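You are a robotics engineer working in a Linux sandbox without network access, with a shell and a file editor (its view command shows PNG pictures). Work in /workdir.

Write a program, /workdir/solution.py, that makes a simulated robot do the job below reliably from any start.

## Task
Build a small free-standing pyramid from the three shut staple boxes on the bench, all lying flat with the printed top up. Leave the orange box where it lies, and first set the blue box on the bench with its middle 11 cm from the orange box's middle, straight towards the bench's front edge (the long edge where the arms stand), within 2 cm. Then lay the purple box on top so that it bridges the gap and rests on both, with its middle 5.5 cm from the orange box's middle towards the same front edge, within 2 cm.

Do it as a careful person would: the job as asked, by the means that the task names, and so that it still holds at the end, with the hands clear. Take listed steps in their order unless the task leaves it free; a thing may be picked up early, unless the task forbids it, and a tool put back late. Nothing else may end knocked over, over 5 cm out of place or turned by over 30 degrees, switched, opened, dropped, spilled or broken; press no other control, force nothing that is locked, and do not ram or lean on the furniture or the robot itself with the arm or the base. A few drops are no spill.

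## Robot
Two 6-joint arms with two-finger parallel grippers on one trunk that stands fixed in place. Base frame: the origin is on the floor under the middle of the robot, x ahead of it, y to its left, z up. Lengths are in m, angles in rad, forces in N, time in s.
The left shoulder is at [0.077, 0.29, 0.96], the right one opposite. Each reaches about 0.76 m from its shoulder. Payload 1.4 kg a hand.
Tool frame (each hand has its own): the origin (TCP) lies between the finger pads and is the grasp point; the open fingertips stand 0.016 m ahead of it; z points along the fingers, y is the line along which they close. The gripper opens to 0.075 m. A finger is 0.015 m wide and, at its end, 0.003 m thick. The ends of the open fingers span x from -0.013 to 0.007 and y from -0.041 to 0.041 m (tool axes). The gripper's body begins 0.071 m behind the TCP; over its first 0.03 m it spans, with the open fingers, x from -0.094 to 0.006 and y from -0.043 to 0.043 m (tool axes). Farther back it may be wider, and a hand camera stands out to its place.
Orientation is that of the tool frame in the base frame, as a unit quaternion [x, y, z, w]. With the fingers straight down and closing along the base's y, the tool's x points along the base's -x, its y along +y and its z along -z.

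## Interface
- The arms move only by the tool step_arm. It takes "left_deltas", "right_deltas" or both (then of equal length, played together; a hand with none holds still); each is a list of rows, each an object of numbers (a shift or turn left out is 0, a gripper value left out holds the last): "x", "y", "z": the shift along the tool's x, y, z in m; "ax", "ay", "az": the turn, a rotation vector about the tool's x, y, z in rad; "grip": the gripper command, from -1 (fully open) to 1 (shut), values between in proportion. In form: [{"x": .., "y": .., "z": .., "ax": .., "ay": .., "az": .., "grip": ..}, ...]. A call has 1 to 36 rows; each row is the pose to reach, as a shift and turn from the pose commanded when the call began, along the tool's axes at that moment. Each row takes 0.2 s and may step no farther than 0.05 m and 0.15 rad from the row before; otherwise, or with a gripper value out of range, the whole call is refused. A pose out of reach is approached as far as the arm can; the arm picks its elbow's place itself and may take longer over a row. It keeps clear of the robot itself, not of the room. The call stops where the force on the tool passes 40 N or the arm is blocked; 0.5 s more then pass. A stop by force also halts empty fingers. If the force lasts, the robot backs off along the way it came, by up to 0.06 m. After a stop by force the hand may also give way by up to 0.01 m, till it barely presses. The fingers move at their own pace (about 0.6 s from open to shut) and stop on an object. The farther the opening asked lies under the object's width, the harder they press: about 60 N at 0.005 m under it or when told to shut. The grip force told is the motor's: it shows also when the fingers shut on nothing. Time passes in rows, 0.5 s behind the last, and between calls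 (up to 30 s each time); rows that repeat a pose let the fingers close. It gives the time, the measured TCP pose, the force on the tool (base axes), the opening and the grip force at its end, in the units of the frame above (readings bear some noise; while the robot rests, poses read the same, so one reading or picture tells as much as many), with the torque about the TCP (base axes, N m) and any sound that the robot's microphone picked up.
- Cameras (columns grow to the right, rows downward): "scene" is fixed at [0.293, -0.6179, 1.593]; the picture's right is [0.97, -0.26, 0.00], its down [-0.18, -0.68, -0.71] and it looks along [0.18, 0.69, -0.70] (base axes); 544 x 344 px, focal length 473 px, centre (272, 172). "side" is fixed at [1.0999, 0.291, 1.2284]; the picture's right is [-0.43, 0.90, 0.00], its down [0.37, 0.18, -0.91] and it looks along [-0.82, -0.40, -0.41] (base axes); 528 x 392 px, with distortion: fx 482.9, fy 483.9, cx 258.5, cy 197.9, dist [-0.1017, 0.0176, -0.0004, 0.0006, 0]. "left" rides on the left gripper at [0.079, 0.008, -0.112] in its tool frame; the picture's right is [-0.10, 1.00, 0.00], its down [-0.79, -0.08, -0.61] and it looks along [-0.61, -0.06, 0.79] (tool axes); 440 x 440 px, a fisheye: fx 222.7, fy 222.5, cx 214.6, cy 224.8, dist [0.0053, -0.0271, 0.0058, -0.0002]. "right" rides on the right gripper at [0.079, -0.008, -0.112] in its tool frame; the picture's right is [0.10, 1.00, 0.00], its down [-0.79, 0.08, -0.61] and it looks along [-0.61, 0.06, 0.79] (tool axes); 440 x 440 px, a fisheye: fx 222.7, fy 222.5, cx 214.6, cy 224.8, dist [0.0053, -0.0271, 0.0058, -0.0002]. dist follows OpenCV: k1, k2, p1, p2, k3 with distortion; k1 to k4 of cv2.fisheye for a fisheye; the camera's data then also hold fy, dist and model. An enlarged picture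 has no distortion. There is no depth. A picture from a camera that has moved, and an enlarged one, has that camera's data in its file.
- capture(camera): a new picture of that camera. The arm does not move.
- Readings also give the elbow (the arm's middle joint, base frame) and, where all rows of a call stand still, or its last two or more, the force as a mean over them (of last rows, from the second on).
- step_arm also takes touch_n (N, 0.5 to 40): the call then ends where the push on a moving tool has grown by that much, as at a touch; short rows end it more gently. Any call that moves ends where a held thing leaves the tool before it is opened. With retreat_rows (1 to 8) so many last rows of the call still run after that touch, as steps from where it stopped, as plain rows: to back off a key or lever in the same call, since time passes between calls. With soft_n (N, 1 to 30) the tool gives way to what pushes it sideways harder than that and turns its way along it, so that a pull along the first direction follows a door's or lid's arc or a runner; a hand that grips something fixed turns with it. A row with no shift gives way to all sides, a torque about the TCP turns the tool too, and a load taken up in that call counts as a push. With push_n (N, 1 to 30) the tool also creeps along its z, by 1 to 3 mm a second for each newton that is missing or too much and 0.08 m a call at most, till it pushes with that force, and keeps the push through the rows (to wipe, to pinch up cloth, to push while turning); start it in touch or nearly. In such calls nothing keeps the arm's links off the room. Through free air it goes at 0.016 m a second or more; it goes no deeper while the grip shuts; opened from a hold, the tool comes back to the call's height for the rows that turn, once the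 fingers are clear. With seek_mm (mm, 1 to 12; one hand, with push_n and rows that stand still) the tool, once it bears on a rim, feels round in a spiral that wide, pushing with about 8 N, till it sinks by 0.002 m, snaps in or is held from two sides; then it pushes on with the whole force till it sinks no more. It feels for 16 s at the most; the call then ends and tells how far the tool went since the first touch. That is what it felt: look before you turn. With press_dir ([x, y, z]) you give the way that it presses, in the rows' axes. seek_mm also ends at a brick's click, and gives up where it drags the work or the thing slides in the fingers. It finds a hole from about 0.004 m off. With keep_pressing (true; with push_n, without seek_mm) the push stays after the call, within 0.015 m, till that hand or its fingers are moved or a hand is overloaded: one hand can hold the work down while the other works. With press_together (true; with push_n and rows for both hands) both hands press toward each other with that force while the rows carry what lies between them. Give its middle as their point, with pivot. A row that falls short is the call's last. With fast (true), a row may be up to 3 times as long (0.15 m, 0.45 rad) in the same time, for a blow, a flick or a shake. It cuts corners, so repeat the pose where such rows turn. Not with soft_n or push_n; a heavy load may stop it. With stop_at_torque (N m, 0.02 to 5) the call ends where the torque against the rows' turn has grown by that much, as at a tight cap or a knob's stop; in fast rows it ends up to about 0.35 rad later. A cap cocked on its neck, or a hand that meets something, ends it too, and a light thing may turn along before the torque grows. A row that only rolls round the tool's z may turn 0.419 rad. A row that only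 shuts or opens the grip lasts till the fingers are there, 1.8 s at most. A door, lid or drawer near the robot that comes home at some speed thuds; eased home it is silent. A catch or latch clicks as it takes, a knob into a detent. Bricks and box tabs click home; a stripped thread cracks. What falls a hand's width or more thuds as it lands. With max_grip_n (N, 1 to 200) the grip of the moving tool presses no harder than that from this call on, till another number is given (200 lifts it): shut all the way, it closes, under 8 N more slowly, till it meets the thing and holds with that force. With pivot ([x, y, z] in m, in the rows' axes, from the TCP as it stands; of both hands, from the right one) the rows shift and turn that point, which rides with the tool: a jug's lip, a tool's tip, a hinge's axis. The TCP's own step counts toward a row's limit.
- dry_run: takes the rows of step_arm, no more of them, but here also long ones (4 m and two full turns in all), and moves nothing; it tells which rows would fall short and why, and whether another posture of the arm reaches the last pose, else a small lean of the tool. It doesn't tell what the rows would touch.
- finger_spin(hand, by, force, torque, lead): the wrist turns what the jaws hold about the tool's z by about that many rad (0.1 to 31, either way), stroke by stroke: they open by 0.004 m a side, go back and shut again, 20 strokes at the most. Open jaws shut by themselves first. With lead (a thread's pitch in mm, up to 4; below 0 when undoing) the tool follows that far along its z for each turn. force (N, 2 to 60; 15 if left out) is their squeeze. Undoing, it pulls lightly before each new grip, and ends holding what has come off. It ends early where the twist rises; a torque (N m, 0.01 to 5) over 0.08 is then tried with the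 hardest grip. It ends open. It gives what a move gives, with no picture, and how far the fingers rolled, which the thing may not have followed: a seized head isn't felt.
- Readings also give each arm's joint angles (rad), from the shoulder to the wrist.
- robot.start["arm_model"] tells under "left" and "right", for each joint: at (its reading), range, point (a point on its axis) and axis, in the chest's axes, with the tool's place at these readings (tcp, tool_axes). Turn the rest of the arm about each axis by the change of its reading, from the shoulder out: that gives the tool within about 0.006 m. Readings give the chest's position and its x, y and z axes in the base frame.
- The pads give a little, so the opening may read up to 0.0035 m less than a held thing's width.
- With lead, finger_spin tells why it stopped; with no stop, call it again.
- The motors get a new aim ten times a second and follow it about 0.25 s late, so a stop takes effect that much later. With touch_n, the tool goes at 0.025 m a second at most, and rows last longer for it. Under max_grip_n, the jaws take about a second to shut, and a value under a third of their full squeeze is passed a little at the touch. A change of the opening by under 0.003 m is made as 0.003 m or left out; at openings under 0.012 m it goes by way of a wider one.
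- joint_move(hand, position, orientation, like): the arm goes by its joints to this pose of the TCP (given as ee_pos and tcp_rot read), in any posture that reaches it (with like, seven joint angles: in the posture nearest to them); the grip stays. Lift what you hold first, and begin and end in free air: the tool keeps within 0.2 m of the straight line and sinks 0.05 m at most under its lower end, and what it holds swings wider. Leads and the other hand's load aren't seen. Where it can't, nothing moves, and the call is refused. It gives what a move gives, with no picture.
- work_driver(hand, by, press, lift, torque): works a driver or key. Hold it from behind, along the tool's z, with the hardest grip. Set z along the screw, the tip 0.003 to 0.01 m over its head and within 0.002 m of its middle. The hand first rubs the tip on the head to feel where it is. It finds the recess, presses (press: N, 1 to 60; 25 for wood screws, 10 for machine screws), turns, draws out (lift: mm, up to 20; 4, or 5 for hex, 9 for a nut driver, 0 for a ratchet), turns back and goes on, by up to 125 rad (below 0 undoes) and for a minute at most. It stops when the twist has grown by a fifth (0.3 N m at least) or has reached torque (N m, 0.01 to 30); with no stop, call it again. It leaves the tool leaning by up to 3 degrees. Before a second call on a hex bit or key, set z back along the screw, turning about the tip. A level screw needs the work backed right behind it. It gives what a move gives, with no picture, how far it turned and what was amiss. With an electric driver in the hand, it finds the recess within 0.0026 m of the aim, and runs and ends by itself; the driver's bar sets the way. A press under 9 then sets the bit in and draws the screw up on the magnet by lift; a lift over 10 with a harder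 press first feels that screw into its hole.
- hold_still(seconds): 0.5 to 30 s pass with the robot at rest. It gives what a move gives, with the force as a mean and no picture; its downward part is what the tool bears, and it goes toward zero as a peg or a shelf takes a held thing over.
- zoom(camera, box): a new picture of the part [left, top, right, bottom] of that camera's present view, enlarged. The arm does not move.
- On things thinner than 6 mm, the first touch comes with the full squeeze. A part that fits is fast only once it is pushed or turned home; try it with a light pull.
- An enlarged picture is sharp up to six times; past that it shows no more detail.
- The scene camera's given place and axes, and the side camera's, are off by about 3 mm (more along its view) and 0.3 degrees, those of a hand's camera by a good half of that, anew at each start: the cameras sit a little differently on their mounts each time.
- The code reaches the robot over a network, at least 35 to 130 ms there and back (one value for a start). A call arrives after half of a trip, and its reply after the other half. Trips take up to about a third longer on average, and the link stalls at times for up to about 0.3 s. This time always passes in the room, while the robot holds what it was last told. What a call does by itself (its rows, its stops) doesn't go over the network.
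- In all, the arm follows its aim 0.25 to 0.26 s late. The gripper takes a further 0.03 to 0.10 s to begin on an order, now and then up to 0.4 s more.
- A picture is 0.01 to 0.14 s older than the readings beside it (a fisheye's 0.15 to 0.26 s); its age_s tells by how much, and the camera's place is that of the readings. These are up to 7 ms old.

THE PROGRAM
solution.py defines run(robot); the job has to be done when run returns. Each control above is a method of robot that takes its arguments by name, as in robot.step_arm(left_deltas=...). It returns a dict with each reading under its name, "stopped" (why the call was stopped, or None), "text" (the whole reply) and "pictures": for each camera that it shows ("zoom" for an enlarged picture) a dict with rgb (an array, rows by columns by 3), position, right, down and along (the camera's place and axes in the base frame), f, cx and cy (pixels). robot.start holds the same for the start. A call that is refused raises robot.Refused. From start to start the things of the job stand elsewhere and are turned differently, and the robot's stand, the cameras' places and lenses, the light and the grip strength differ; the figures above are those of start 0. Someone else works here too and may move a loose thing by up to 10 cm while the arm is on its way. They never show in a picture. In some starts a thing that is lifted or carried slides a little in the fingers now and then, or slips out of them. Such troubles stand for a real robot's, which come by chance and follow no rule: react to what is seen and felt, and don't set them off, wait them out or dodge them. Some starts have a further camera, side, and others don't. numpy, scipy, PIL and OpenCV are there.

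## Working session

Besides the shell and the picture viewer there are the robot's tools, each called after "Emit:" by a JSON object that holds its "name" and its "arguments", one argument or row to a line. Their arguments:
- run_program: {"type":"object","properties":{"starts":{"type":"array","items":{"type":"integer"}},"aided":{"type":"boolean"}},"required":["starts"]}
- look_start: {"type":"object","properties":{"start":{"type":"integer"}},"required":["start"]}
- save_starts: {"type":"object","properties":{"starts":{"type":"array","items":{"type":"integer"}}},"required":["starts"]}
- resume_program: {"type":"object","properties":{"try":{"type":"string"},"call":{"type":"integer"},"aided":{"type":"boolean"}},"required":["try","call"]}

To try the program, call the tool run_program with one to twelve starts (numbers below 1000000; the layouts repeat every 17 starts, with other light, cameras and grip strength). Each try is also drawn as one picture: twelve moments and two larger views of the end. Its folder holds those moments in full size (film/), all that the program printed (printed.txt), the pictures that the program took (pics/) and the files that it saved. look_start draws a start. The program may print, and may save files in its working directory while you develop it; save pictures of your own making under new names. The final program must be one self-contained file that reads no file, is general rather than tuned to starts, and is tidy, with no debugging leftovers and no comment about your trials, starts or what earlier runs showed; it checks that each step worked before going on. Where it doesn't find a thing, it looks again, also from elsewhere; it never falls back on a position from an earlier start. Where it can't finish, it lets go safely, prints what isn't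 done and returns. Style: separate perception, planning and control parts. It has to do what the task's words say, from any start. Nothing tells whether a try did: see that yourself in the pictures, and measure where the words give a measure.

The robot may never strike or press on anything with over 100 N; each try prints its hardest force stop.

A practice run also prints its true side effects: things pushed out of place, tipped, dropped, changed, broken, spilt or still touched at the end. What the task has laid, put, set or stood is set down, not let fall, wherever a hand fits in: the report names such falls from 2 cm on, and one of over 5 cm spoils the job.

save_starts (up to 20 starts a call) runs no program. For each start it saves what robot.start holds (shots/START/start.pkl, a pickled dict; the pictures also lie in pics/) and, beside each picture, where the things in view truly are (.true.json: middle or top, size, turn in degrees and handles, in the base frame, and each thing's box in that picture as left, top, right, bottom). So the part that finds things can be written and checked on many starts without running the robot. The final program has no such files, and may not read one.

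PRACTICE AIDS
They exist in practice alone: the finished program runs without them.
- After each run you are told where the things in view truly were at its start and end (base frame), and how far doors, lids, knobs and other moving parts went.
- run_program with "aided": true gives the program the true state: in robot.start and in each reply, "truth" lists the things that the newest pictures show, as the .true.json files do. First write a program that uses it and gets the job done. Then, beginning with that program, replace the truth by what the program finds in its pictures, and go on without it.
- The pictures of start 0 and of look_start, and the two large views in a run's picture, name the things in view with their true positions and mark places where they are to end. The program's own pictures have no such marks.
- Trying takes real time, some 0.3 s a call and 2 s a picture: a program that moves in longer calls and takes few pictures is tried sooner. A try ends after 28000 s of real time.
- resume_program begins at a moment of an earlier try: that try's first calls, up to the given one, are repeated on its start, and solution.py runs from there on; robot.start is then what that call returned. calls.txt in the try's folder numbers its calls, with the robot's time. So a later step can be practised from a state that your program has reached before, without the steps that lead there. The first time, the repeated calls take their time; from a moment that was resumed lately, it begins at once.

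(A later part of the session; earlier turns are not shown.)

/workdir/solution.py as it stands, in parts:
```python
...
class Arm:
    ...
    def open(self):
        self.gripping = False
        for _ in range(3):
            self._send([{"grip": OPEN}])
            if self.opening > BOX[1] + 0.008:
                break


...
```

```bash
cd /workdir && python3 - <<'E'
from PIL import Image, ImageDraw
import glob
ds=sorted(glob.glob('runs/027_*'))
W,H=426,267
sheet=Image.new('RGB',(W*4,H*3))
for i,d in enumerate(ds):
    f=sorted(glob.glob(d+'/film/*.png'))[-1]
    im=Image.open(f).convert('RGB').resize((W,H)); ImageDraw.Draw(im).text((5,H-14),d[-4:],fill='yellow')
    sheet.paste(im,((i%4)*W,(i//4)*H))
sheet.save('/tmp/ends027.png')
E
cmp solution.py runs/027_start2025/solution.py && echo same; cat src/a_head.py src/f_job.py
```

```text
same
"""Build a pyramid of three staple boxes: blue in front of orange, purple across both.

The file has four parts: perception (pictures to box poses), planning (which hand, which
grasp, which way), control (arm and gripper moves) and the job that ties them together.
Poses are 4 x 4 matrices in the base frame. A box's x runs along its length towards the
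label and its z out of its printed top. Lengths are in m and angles in rad.
"""
from collections import Counter
from contextlib import suppress
from dataclasses import dataclass
from itertools import product

import cv2
import numpy as np
from scipy.optimize import least_squares
from scipy.spatial.transform import Rotation

BOX = np.array([0.098, 0.064, 0.030])
HALF = BOX / 2
CORNERS = HALF * [(x, y, z) for x in (-1, 1) for y in (-1, 1) for z in (-1, 1)]
NAMES = ("orange", "blue", "purple")
HANDS = ("left", "right")
UP = np.array([0.0, 0.0, 1.0])
DEG = np.pi / 180


class Trouble(Exception):
    """A step did not work out; the job looks again and starts that step anew."""


# ======================================================================================
# Geometry
# ======================================================================================

def rotation(vector):
    return cv2.Rodrigues(np.asarray(vector, float))[0]


def rotation_vector(matrix):
    return Rotation.from_matrix(matrix).as_rotvec()


def make_pose(position=(0, 0, 0), axes=np.eye(3)):
    pose = np.eye(4)
    pose[:3, :3], pose[:3, 3] = axes, position
    return pose


def flat_pose(position, yaw):
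    return make_pose(position, rotation(yaw * UP))


def inverse(pose):
    return make_pose(-pose[:3, :3].T @ pose[:3, 3], pose[:3, :3].T)


def transform(pose, points):
    return points @ pose[:3, :3].T + pose[:3, 3]


def moved(pose, shift, turn=(0, 0, 0)):
    """The pose shifted, and turned about its own origin, both in base axes."""
    return make_pose(pose[:3, 3] + shift, rotation(turn) @ pose[:3, :3])


def difference(pose, origin):
    """The shift and turn, as six numbers, with which `moved` takes origin to pose."""
    return np.r_[pose[:3, 3] - origin[:3, 3], rotation_vector(pose[:3, :3] @ origin[:3, :3].T)]


def yaw_of(pose):
    return np.arctan2(pose[1, 0], pose[0, 0])


def tilt_of(pose):
    return np.arccos(np.clip(pose[2, 2], -1, 1))


def unit(vector):
    return vector / np.linalg.norm(vector, axis=-1, keepdims=True)


def level_distance(pose, other):
    return np.linalg.norm(pose[:2, 3] - other[:2, 3])


def box_cover(margin):
    """A grid of points over a box's outline, grown by the margin, in the box's frame."""
    x, y = np.meshgrid(*(np.linspace(-half, half, 15) for half in HALF[:2] + margin))
    return np.stack([x, y, np.zeros_like(x)], -1)


HALF_TURN = flat_pose((0, 0, 0), np.pi)


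# ======================================================================================
# The job
# ======================================================================================

class Job:
    MAX_ROUNDS = 14
    TRAVEL_HEIGHT = 0.09    # of an empty hand over the bench
    # Places (x, y to the arm's side, lean in degrees) from which the hands look for a missing box.
    VIEWPOINTS = ((0.36, 0.30, 0), (0.42, 0.16, 15), (0.42, 0.42, 15), (0.28, 0.20, -10))

    def __init__(self, robot):
        readings = dict(robot.start)
        self.arms = {hand: Arm(robot, hand, readings) for hand in HANDS}
        self.world = World(robot, self.arms)
        self.planner = Planner(self.world, self.arms)
        self.mishaps = (Trouble, robot.Refused, np.linalg.LinAlgError, cv2.error, ValueError)

    # ---- Empty hands ----

    def is_low(self, arm):
        return arm.pose[2, 3] < self.world.bench.height + self.TRAVEL_HEIGHT - 0.01

    def withdraw(self, arm):
        """Takes the fingers up past the box's sides, then back to where the camera sees it."""
        start = arm.pose
        arm.creep(moved(start, 0.03 * UP))
        arm.go(moved(start, 0.13 * unit(UP - start[:3, 2])), FREE_SPEED)

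    def travel(self, arm, target):
        """Takes an empty hand to a pose, high enough to pass over the boxes."""
        if self.is_low(arm):
            self.withdraw(arm)
        rise = max(self.world.bench.height + self.TRAVEL_HEIGHT - target[2, 3], 0)
        arm.go(moved(target, rise * UP), FREE_SPEED, 0.02)

    def find_boxes(self):
        """Surveys the bench, from other places as well if something is not found."""
        for viewpoint in (None, *self.VIEWPOINTS):
            if viewpoint:
                x, y, lean = viewpoint
                for arm, side in zip(self.arms.values(), (1, -1)):
                    z = max(arm.pose[2, 3], arm.chain.points[1, 2] + 0.04)
                    arm.go(make_pose((x, side * y, z), tool_axes(0, lean * DEG)), FREE_SPEED)
            missing = [f"the {name} box" for name in sorted(self.world.survey())]
            if self.world.bench is None or self.world.bench.front is None:
                missing.append("the bench's front edge")
            if not missing:
                return
        raise Trouble("not found: " + ", ".join(missing))

    def post_lookout(self, transfer):
        """Puts the idle hand where it is out of the way and its camera sees the place."""
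        box, target = self.world.boxes[transfer.name], self.planner.target(transfer)
        tools = [pose @ transfer.grasp for pose in (box, target)]
        site = target[:3, 3] if transfer.spot is not None else self.planner.goal("purple")[:3, 3]
        idle = other_hand(transfer.hand)
        lookout = self.planner.lookout(idle, site, tools + [backed_off(tool, BACK_OFF) for tool in tools])
        self.travel(self.arms[idle], lookout)

    # ---- Picking up ----

    def check_unmoved(self, before):
        for name, pose in before.items():
            change = difference(self.world.boxes[name], pose)
            if np.linalg.norm(change[:2]) > 0.02 or abs(change[5]) > 12 * DEG:
                raise Trouble(f"the {name} box has been moved")

    def aim(self, transfer, height, tolerance):
        """Brings the tool to a height over the grasp by its own camera. Tells if that saw the box.

        The tolerance, along the box's axes, widens with each attempt.
        """
        arm, world, name = self.arms[transfer.hand], self.world, transfer.name
        before = {name: world.boxes[name]}
        for attempt in range(6):
            if not world.look([name], arm.hand):
                return False
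            self.check_unmoved(before)
            box = world.boxes[name]
            target = moved(box @ transfer.grasp, height * UP)
            error = difference(inverse(box) @ target, inverse(box) @ arm.pose) / (1 + attempt / 6)
            if (np.abs(error[:3]) < tolerance).all() and np.linalg.norm(error[3:]) < 2.5 * DEG:
                return True
            arm.go(target, NEAR_SPEED)
        raise Trouble(f"the {arm.hand} hand does not get to the {name} box")

    def pick(self, transfer):
        arm, world, name = self.arms[transfer.hand], self.world, transfer.name
        before, over = dict(world.boxes), 0.038
        self.travel(arm, backed_off(world.boxes[name] @ transfer.grasp, BACK_OFF))
        if name not in world.look(NAMES, arm.hand, all_round=True):
            raise Trouble(f"the {name} box is out of sight")
        self.check_unmoved(before)
        arm.go(moved(world.boxes[name] @ transfer.grasp, over * UP), CARRY_SPEED)
        if not self.aim(transfer, over, (0.005, 0.002, 0.005)):
            raise Trouble(f"the {name} box is not under the hand")
        if arm.creep(world.boxes[name] @ transfer.grasp) > 0.008:
            raise Trouble(f"the fingers do not get down round the {name} box")
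        self.aim(transfer, 0, (0.006, 0.005, 0.004))
        arm.shut()
        if not arm.holds_box:
            raise Trouble(f"the fingers missed the {name} box")
        world.levels.pop(name, None)

    # ---- Carrying and setting down ----

    def move_held(self, transfer, pose):
        """Moves the held box to a pose, again while it is left too low or too high."""
        arm, boxes, name = self.arms[transfer.hand], self.world.boxes, transfer.name
        grasp = self.planner.present_grasp(transfer)
        for _ in range(3):
            stopped = arm.move(pose @ grasp, CARRY_SPEED if level_distance(pose, boxes[name]) > 0.03 else NEAR_SPEED)
            boxes[name] = arm.pose @ inverse(grasp)
            if not arm.holds_box:
                raise Trouble(f"the {name} box slipped out of the fingers")
            if stopped:
                raise Trouble(f"the {name} box was stopped on its way: {stopped}")
            if abs(boxes[name][2, 3] - pose[2, 3]) < 0.005:
                break

    def lower_held(self, transfer, place):
        """Lowers the held box to a place, or till it is borne. Returns the height left."""
        arm, grasp = self.arms[transfer.hand], self.planner.present_grasp(transfer)
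        left = arm.creep(place @ grasp)
        self.world.boxes[transfer.name] = arm.pose @ inverse(grasp)
        return left

    def measure_held(self, transfer):
        """Measures the held box and the boxes near it or its place, in the same pictures."""
        world, name = self.world, transfer.name
        places = world.boxes[name], self.planner.target(transfer)
        near = [n for n in NAMES if min(level_distance(world.boxes[n], place) for place in places) < 0.2]
        world.look(near, transfer.hand, all_round=True, held=name)
        if not self.arms[transfer.hand].holds_box:
            raise Trouble(f"the {name} box slipped out of the fingers")

    def carry(self, transfer, watching=True):
        """Takes the held box, leg by leg, till it hovers right over its place."""
        boxes, planner, tolerance = self.world.boxes, self.planner, 0.003 if watching else 0.008
        for _ in range(16):
            leg = planner.next_leg(transfer)
            only_rises = level_distance(leg, boxes[transfer.name]) < 1e-6
            self.move_held(transfer, leg)
            if only_rises:
                continue
            if watching:
                self.measure_held(transfer)
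                hindrance = planner.hindrance(transfer)
                if hindrance:
                    raise Trouble(hindrance)
            if planner.hovers(transfer, tolerance):
                return
            if level_distance(leg, planner.target(transfer)) < 0.01:
                tolerance += 0.0005
        raise Trouble(f"the {transfer.name} box does not get to its place")

    def place(self, transfer):
        """Sets the held box down, and lets go only once it is seen to rest in its place."""
        arm, world, planner, name = self.arms[transfer.hand], self.world, self.planner, transfer.name
        for _ in range(3):
            self.carry(transfer)
            if self.lower_held(transfer, moved(planner.target(transfer), -0.001 * UP)) > 0.012:
                continue
            world.levels[name] = transfer.level
            self.measure_held(transfer)
            if level_distance(planner.target(transfer), world.boxes[name]) < 0.008:
                arm.open()
                self.withdraw(arm)
                return
            del world.levels[name]
        raise Trouble(f"the {name} box does not come to rest in its place")

    def let_go(self, transfer, origin):
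        """Sets down whatever the hand still holds, on the bare bench if it can, and frees the hand."""
        arm, boxes, name = self.arms[transfer.hand], self.world.boxes, transfer.name
        if arm.gripping:
            arm.wait()
        if arm.holds_box:
            with suppress(*self.mishaps):
                self.world.look([name], arm.hand, held=name)
                transfer.spot = self.planner.refuge(transfer, origin)
                if level_distance(boxes[name], transfer.spot) > 0.005:
                    self.carry(transfer, watching=False)
        if arm.gripping and arm.opening > 0.008:
            fall = self.world.bench.level_z(0) - boxes[name][2, 3]
            self.lower_held(transfer, moved(boxes[name], (min(fall, 0) - 0.006) * UP))
            arm.open()
        if self.is_low(arm):
            self.withdraw(arm)
        if arm.gripping:
            arm.open()

    # ---- The whole ----

    def move_box(self, transfer):
        origin = self.world.boxes[transfer.name]
        try:
            self.post_lookout(transfer)
            self.pick(transfer)
            self.place(transfer)
        except self.mishaps:
            self.planner.note_failure(transfer)
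            self.let_go(transfer, origin)
            raise

    def build(self):
        """Moves one box after the other till the cameras show the pyramid. Returns those left over."""
        unfinished, idle_rounds = ["blue", "purple"], 0
        for rounds_left in range(self.MAX_ROUNDS, -1, -1):
            idle_rounds += 1
            try:
                self.find_boxes()
                unfinished = self.planner.unfinished()
                if not unfinished or not rounds_left:
                    break
                transfer = self.planner.next_transfer()
                if transfer is None:
                    raise Trouble(f"no hand can take the {unfinished[0]} box to its place")
                idle_rounds = 0
                self.move_box(transfer)
            except self.mishaps as mishap:
                print(f"Trouble: {mishap}")
            if idle_rounds == 3:
                break
        return unfinished


def run(robot):
    unfinished = Job(robot).build()
    for name in unfinished:
        print(f"Not done: the {name} box is not seen to lie in its place.")
    if not unfinished:
        print("Done: the blue box lies in front of the orange one, and the purple box bridges both.")
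```

View /tmp/ends027.png

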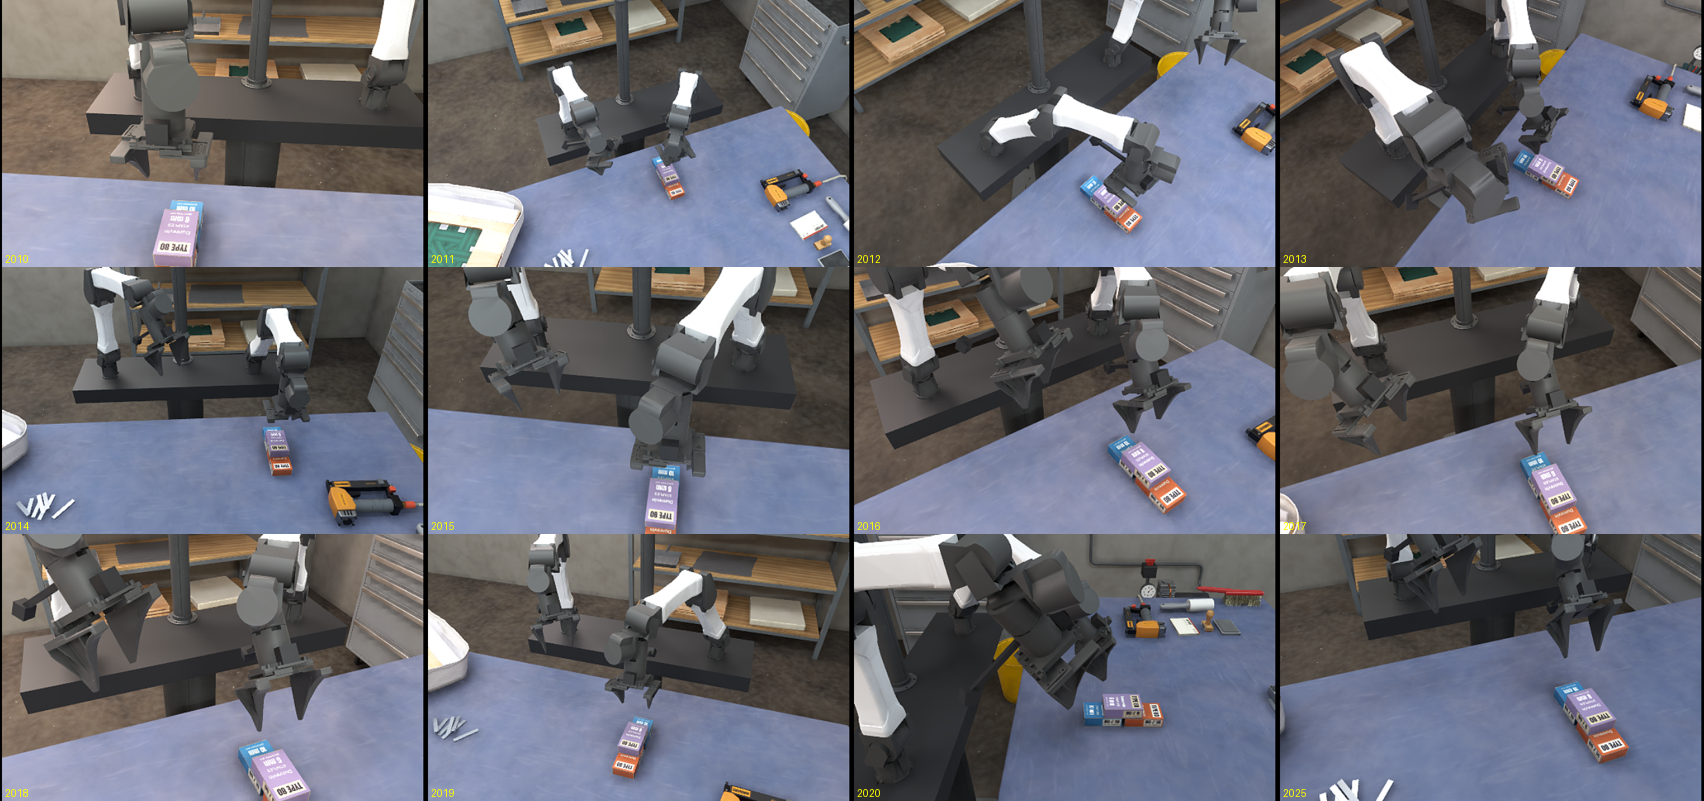

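Emit:
{"name": "run_program", "arguments": {
  "starts": [2021,2022,2023,2024,2026]
}}

```text
start 2021: the program ran to its end; ended at 113 s after 113 calls; force stops 0; side effects: none; picture: runs/028_start2021/film.png
truly, at the start (base frame, m): stock staple box middle [0.425, -0.141, 0.795], turned -90.0 degrees; main bench top [0.81, -0.46, 0.78], turned -90.0 degrees; stock staple box middle [0.389, 0.252, 0.795], turned -90.0 degrees; stock staple box flap middle [0.341, 0.252, 0.798], turned to -0.0 degrees (shut 0.0, open 90.0); stock staple box flap middle [0.495, 0.114, 0.798], turned to -0.0 degrees (shut 0.0, open 90.0); stock staple box flap middle [0.377, -0.141, 0.798], turned to -0.0 degrees (shut 0.0, open 90.0); stock staple box middle [0.543, 0.114, 0.795], turned -90.0 degrees; seat wadding middle [0.329, -0.779, 0.841], its own corners [[0.405, -0.63, 0.852], [0.231, -0.9, 0.854], [0.231, -0.957, 0.829], [0.442, -0.611, 0.829]], 86% lying open; staple strip middle [0.679, -0.452, 0.783], turned 172.0 degrees; staple strip middle [0.685, -0.463, 0.788], turned -155.0 degrees; staple strip middle [0.696, -0.475, 0.789], turned -153.0 degrees
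truly, at the end (base frame, m): stock staple box middle [0.432, 0.114, 0.795], turned -90.0 degrees; main bench top [0.81, -0.46, 0.78], turned -90.0 degrees; stock staple box middle [0.491, 0.114, 0.825], turned -90.0 degrees; stock staple box flap middle [0.443, 0.114, 0.828], turned to -0.0 degrees (shut 0.0, open 90.0); stock staple box middle [0.543, 0.114, 0.795], turned -90.0 degrees; stock staple box flap middle [0.384, 0.114, 0.798], turned to -0.0 degrees (shut 0.0, open 90.0)
truly, parts that move: stock staple box flap turns from 0 (shut) to 90 (open) degrees: -0 at the start, -0 to -0 on the way, -0 at the end; stock staple box flap turns from 0 (shut) to 90 (open) degrees: -0 at the start, -0 to -0 on the way, -0 at the end; stock staple box flap turns from 0 (shut) to 90 (open) degrees: -0 at the start, -0 to -0 on the way, -0 at the end; magazine cover slides from 0 (shut) to 95 (open) mm: 0 at the start, 0 to 0 on the way, 0 at the end; stapler trigger turns from 0 (shut) to 17 (open) degrees: -0 at the start, -0 to -0 on the way, -0 at the end; orange stapler catch slides from 0 (shut) to 10 (open) mm: -0 at the start, -0 to -0 on the way, -0 at the end; stock staple box flap turns from 0 (shut) to 90 (open) degrees: -0 at the start, -0 to -0 on the way, -0 at the end; stock staple box flap turns from 0 (shut) to 90 (open) degrees: -0 at the start, -0 to -0 on the way, -0 at the end
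Done: the blue box lies in front of the orange one, and the purple box bridges both.

start 2022: the program ran to its end; ended at 105 s after 112 calls; force stops 0; side effects: none; picture: runs/028_start2022/film.png
truly, at the start (base frame, m): stock staple box middle [0.335, 0.02, 0.795], turned -90.0 degrees; main bench top [0.71, -0.41, 0.78], turned -90.0 degrees; stock staple box middle [0.379, 0.281, 0.795], turned -90.0 degrees; stock staple box flap middle [0.331, 0.281, 0.798], turned to -0.0 degrees (shut 0.0, open 90.0); stock staple box flap middle [0.287, 0.02, 0.798], turned to -0.0 degrees (shut 0.0, open 90.0); stock staple box flap middle [0.48, 0.181, 0.798], turned to -0.0 degrees (shut 0.0, open 90.0); stock staple box middle [0.528, 0.181, 0.795], turned -90.0 degrees; magazine cover middle [0.595, 0.557, 0.813], slid to 0.0 (shut 0.0, open 0.095); stapler trigger middle [0.629, 0.516, 0.803], turned to -0.0 degrees (shut 0.0, open 17.0); air stapler middle [0.646, 0.565, 0.803], turned 88.0 degrees
truly, at the end (base frame, m): stock staple box middle [0.418, 0.181, 0.795], turned -90.0 degrees; main bench top [0.71, -0.41, 0.78], turned -90.0 degrees; stock staple box middle [0.474, 0.18, 0.825], turned -90.0 degrees; stock staple box flap middle [0.426, 0.181, 0.828], turned to -0.0 degrees (shut 0.0, open 90.0); stock staple box middle [0.528, 0.181, 0.795], turned -90.0 degrees; stock staple box flap middle [0.37, 0.181, 0.798], turned to -0.0 degrees (shut 0.0, open 90.0); stapler trigger middle [0.629, 0.516, 0.803], turned to -0.0 degrees (shut 0.0, open 17.0); air stapler middle [0.646, 0.565, 0.803], turned 88.0 degrees; magazine cover middle [0.595, 0.557, 0.813], slid to 0.0 (shut 0.0, open 0.095); staple strip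 middle [0.613, -0.355, 0.783], turned 143.0 degrees; staple strip middle [0.579, -0.402, 0.783], turned 172.0 degrees
truly, parts that move: stock staple box flap turns from 0 (shut) to 90 (open) degrees: -0 at the start, -0 to -0 on the way, -0 at the end; stock staple box flap turns from 0 (shut) to 90 (open) degrees: -0 at the start, -0 to -0 on the way, -0 at the end; stock staple box flap turns from 0 (shut) to 90 (open) degrees: -0 at the start, -0 to -0 on the way, -0 at the end; magazine cover slides from 0 (shut) to 95 (open) mm: 0 at the start, 0 to 0 on the way, 0 at the end; stapler trigger turns from 0 (shut) to 17 (open) degrees: -0 at the start, -0 to -0 on the way, -0 at the end; stock staple box flap turns from 0 (shut) to 90 (open) degrees: -0 at the start, -0 to -0 on the way, -0 at the end; stock staple box flap turns from 0 (shut) to 90 (open) degrees: -0 at the start, -0 to -0 on the way, -0 at the end; stock staple box flap turns from 0 (shut) to 90 (open) degrees: -0 at the start, -0 to -0 on the way, -0 at the end
Done: the blue box lies in front of the orange one, and the purple box bridges both.

start 2023: the program ran to its end; ended at 119 s after 120 calls; force stops 0; side effects: none; picture: runs/028_start2023/film.png
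truly, at the start (base frame, m): stock staple box middle [0.56, -0.164, 0.795], turned -90.0 degrees; main bench top [0.81, -0.46, 0.78], turned -90.0 degrees; stock staple box middle [0.539, 0.165, 0.795], turned -90.0 degrees; stock staple box flap middle [0.491, 0.165, 0.798], turned to -0.0 degrees (shut 0.0, open 90.0); seat wadding middle [0.329, -0.779, 0.841], its own corners [[0.405, -0.63, 0.852], [0.231, -0.9, 0.854], [0.231, -0.957, 0.829], [0.442, -0.611, 0.829]], 86% lying open; stock staple box flap middle [0.634, 0.049, 0.798], turned to -0.0 degrees (shut 0.0, open 90.0); stock staple box flap middle [0.512, -0.164, 0.798], turned to -0.0 degrees (shut 0.0, open 90.0); stock staple box middle [0.682, 0.049, 0.795], turned -90.0 degrees; staple strip middle [0.679, -0.452, 0.783], turned 172.0 degrees; staple strip middle [0.685, -0.464, 0.788], turned -155.0 degrees
truly, at the end (base frame, m): stock staple box middle [0.573, 0.05, 0.795], turned -90.0 degrees; main bench top [0.81, -0.46, 0.78], turned -90.0 degrees; stock staple box middle [0.63, 0.046, 0.825], turned -91.0 degrees; stock staple box flap middle [0.582, 0.047, 0.828], turned to -0.0 degrees (shut 0.0, open 90.0); stock staple box flap middle [0.525, 0.05, 0.798], turned to -0.0 degrees (shut 0.0, open 90.0); stock staple box flap middle [0.634, 0.049, 0.798], turned to -0.0 degrees (shut 0.0, open 90.0); stock staple box middle [0.682, 0.049, 0.795], turned -90.0 degrees; staple strip middle [0.713, -0.405, 0.783], turned 143.0 degrees; staple strip middle [0.679, -0.452, 0.783], turned 172.0 degrees; staple strip middle [0.685, -0.464, 0.788], turned -155.0 degrees
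truly, parts that move: stock staple box flap turns from 0 (shut) to 90 (open) degrees: -0 at the start, -0 to -0 on the way, -0 at the end; stock staple box flap turns from 0 (shut) to 90 (open) degrees: -0 at the start, -0 to -0 on the way, -0 at the end; stock staple box flap turns from 0 (shut) to 90 (open) degrees: -0 at the start, -0 to -0 on the way, -0 at the end; magazine cover slides from 0 (shut) to 95 (open) mm: 0 at the start, 0 to 0 on the way, 0 at the end; stapler trigger turns from 0 (shut) to 17 (open) degrees: -0 at the start, -0 to -0 on the way, -0 at the end; stock staple box flap turns from 0 (shut) to 90 (open) degrees: -0 at the start, -0 to -0 on the way, -0 at the end; stock staple box flap turns from 0 (shut) to 90 (open) degrees: -0 at the start, -0 to -0 on the way, -0 at the end; stock staple box flap turns from 0 (shut) to 90 (open) degrees: -0 at the start, -0 to -0 on the way, -0 at the end
Done: the blue box lies in front of the orange one, and the purple box bridges both.

start 2024: the program ran to its end; ended at 112 s after 107 calls; force stops 0; side effects: none; picture: runs/028_start2024/film.png
truly, at the start (base frame, m): stock staple box middle [0.476, -0.018, 0.795], turned -90.0 degrees; main bench top [0.81, -0.46, 0.78], turned -90.0 degrees; stock staple box middle [0.456, 0.374, 0.795], turned -90.0 degrees; stock staple box flap middle [0.408, 0.374, 0.798], turned to -0.0 degrees (shut 0.0, open 90.0); stock staple box flap middle [0.428, -0.018, 0.798], turned to -0.0 degrees (shut 0.0, open 90.0); stock staple box flap middle [0.635, 0.192, 0.798], turned to -0.0 degrees (shut 0.0, open 90.0); seat wadding middle [0.329, -0.779, 0.841], its own corners [[0.405, -0.63, 0.852], [0.231, -0.9, 0.854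], [0.231, -0.957, 0.829], [0.442, -0.611, 0.829]], 86% lying open; staple strip middle [0.679, -0.452, 0.783], turned 172.0 degrees; staple strip middle [0.685, -0.464, 0.788], turned -155.0 degrees; staple strip middle [0.696, -0.475, 0.789], turned -153.0 degrees; staple strip middle [0.713, -0.405, 0.783], turned 143.0 degrees
truly, at the end (base frame, m): stock staple box middle [0.574, 0.192, 0.795], turned -90.0 degrees; main bench top [0.81, -0.46, 0.78], turned -90.0 degrees; stock staple box middle [0.628, 0.191, 0.825], turned -90.0 degrees; stock staple box flap middle [0.579, 0.19, 0.828], turned to -0.0 degrees (shut 0.0, open 90.0); stock staple box flap middle [0.635, 0.192, 0.798], turned to 0.0 degrees (shut 0.0, open 90.0); stock staple box flap middle [0.526, 0.192, 0.798], turned to -0.0 degrees (shut 0.0, open 90.0); stock staple box middle [0.683, 0.192, 0.795], turned -90.0 degrees; stapler trigger middle [0.729, 0.466, 0.803], turned to -0.0 degrees (shut 0.0, open 17.0); magazine cover middle [0.695, 0.507, 0.813], slid to 0.0 (shut 0.0, open 0.095); air stapler middle [0.746, 0.515, 0.803], turned 88.0 degrees; orange stapler catch middle [0.721, 0.583, 0.816], slid to -0.0 (shut 0.0, open 0.01)
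truly, parts that move: stock staple box flap turns from 0 (shut) to 90 (open) degrees: -0 at the start, -0 to -0 on the way, -0 at the end; stock staple box flap turns from 0 (shut) to 90 (open) degrees: -0 at the start, -0 to -0 on the way, -0 at the end; stock staple box flap turns from 0 (shut) to 90 (open) degrees: -0 at the start, -0 to -0 on the way, 0 at the end; stock staple box flap turns from 0 (shut) to 90 (open) degrees: -0 at the start, -0 to -0 on the way, -0 at the end; stock staple box flap turns from 0 (shut) to 90 (open) degrees: -0 at the start, -0 to -0 on the way, -0 at the end; stock staple box flap turns from 0 (shut) to 90 (open) degrees: -0 at the start, -0 to -0 on the way, -0 at the end; stock staple box flap turns from 0 (shut) to 90 (open) degrees: -0 at the start, -0 to -0 on the way, -0 at the end; stapler trigger turns from 0 (shut) to 17 (open) degrees: -0 at the start, -0 to -0 on the way, -0 at the end
Done: the blue box lies in front of the orange one, and the purple box bridges both.

start 2026: the program ran to its end; ended at 112 s after 109 calls; force stops 0; side effects: none; picture: runs/028_start2026/film.png
truly, at the start (base frame, m): stock staple box middle [0.405, -0.373, 0.795], turned -90.0 degrees; main bench top [0.76, -0.46, 0.78], turned -90.0 degrees; stock staple box middle [0.384, 0.07, 0.795], turned -90.0 degrees; stock staple box flap middle [0.336, 0.07, 0.798], turned to -0.0 degrees (shut 0.0, open 90.0); stock staple box flap middle [0.357, -0.373, 0.798], turned to -0.0 degrees (shut 0.0, open 90.0); stock staple box flap middle [0.571, -0.094, 0.798], turned to -0.0 degrees (shut 0.0, open 90.0); stock staple box middle [0.619, -0.094, 0.795], turned -90.0 degrees; staple strip middle [0.629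, -0.452, 0.783], turned 172.0 degrees; staple strip middle [0.663, -0.405, 0.783], turned 143.0 degrees; staple strip middle [0.635, -0.464, 0.788], turned -155.0 degrees; staple strip middle [0.646, -0.475, 0.789], turned -153.0 degrees; staple strip middle [0.646, -0.509, 0.783], turned -174.0 degrees; staple strip middle [0.658, -0.523, 0.787], turned -135.0 degrees
truly, at the end (base frame, m): stock staple box middle [0.509, -0.093, 0.795], turned -90.0 degrees; main bench top [0.76, -0.46, 0.78], turned -90.0 degrees; stock staple box middle [0.566, -0.093, 0.825], turned -90.0 degrees; stock staple box flap middle [0.517, -0.094, 0.828], turned to -0.0 degrees (shut 0.0, open 90.0); stock staple box flap middle [0.461, -0.092, 0.798], turned to -0.0 degrees (shut 0.0, open 90.0); stock staple box middle [0.619, -0.094, 0.795], turned -90.0 degrees; staple strip middle [0.663, -0.405, 0.783], turned 143.0 degrees; magazine cover middle [0.645, 0.507, 0.813], slid to 0.0 (shut 0.0, open 0.095); staple strip middle [0.629, -0.452, 0.783], turned 172.0 degrees; stapler trigger middle [0.679, 0.466, 0.803], turned to -0.0 degrees (shut 0.0, open 17.0); staple strip middle [0.635, -0.464, 0.788], turned -155.0 degrees; staple strip middle [0.646, -0.475, 0.789], turned -153.0 degrees; staple strip middle [0.673, -0.463, 0.783], turned 172.0 degrees; air stapler middle [0.696, 0.515, 0.803], turned 88.0 degrees; staple strip middle [0.66, -0.485, 0.783], turned 177.0 degrees; orange stapler catch middle [0.671, 0.583, 0.816], slid to -0.0 (shut 0.0, open 0.01)
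truly, parts that move: stock staple box flap turns from 0 (shut) to 90 (open) degrees: -0 at the start, -0 to -0 on the way, -0 at the end; stock staple box flap turns from 0 (shut) to 90 (open) degrees: -0 at the start, -0 to -0 on the way, -0 at the end; stock staple box flap turns from 0 (shut) to 90 (open) degrees: -0 at the start, -0 to -0 on the way, -0 at the end; stock staple box flap turns from 0 (shut) to 90 (open) degrees: -0 at the start, -0 to -0 on the way, -0 at the end; stock staple box flap turns from 0 (shut) to 90 (open) degrees: -0 at the start, -0 to -0 on the way, -0 at the end; stock staple box flap turns from 0 (shut) to 90 (open) degrees: -0 at the start, -0 to -0 on the way, -0 at the end; stock staple box flap turns from 0 (shut) to 90 (open) degrees: -0 at the start, -0 to -0 on the way, -0 at the end; stock staple box flap turns from 0 (shut) to 90 (open) degrees: -0 at the start, -0 to -0 on the way, -0 at the end
Done: the blue box lies in front of the orange one, and the purple box bridges both.
```

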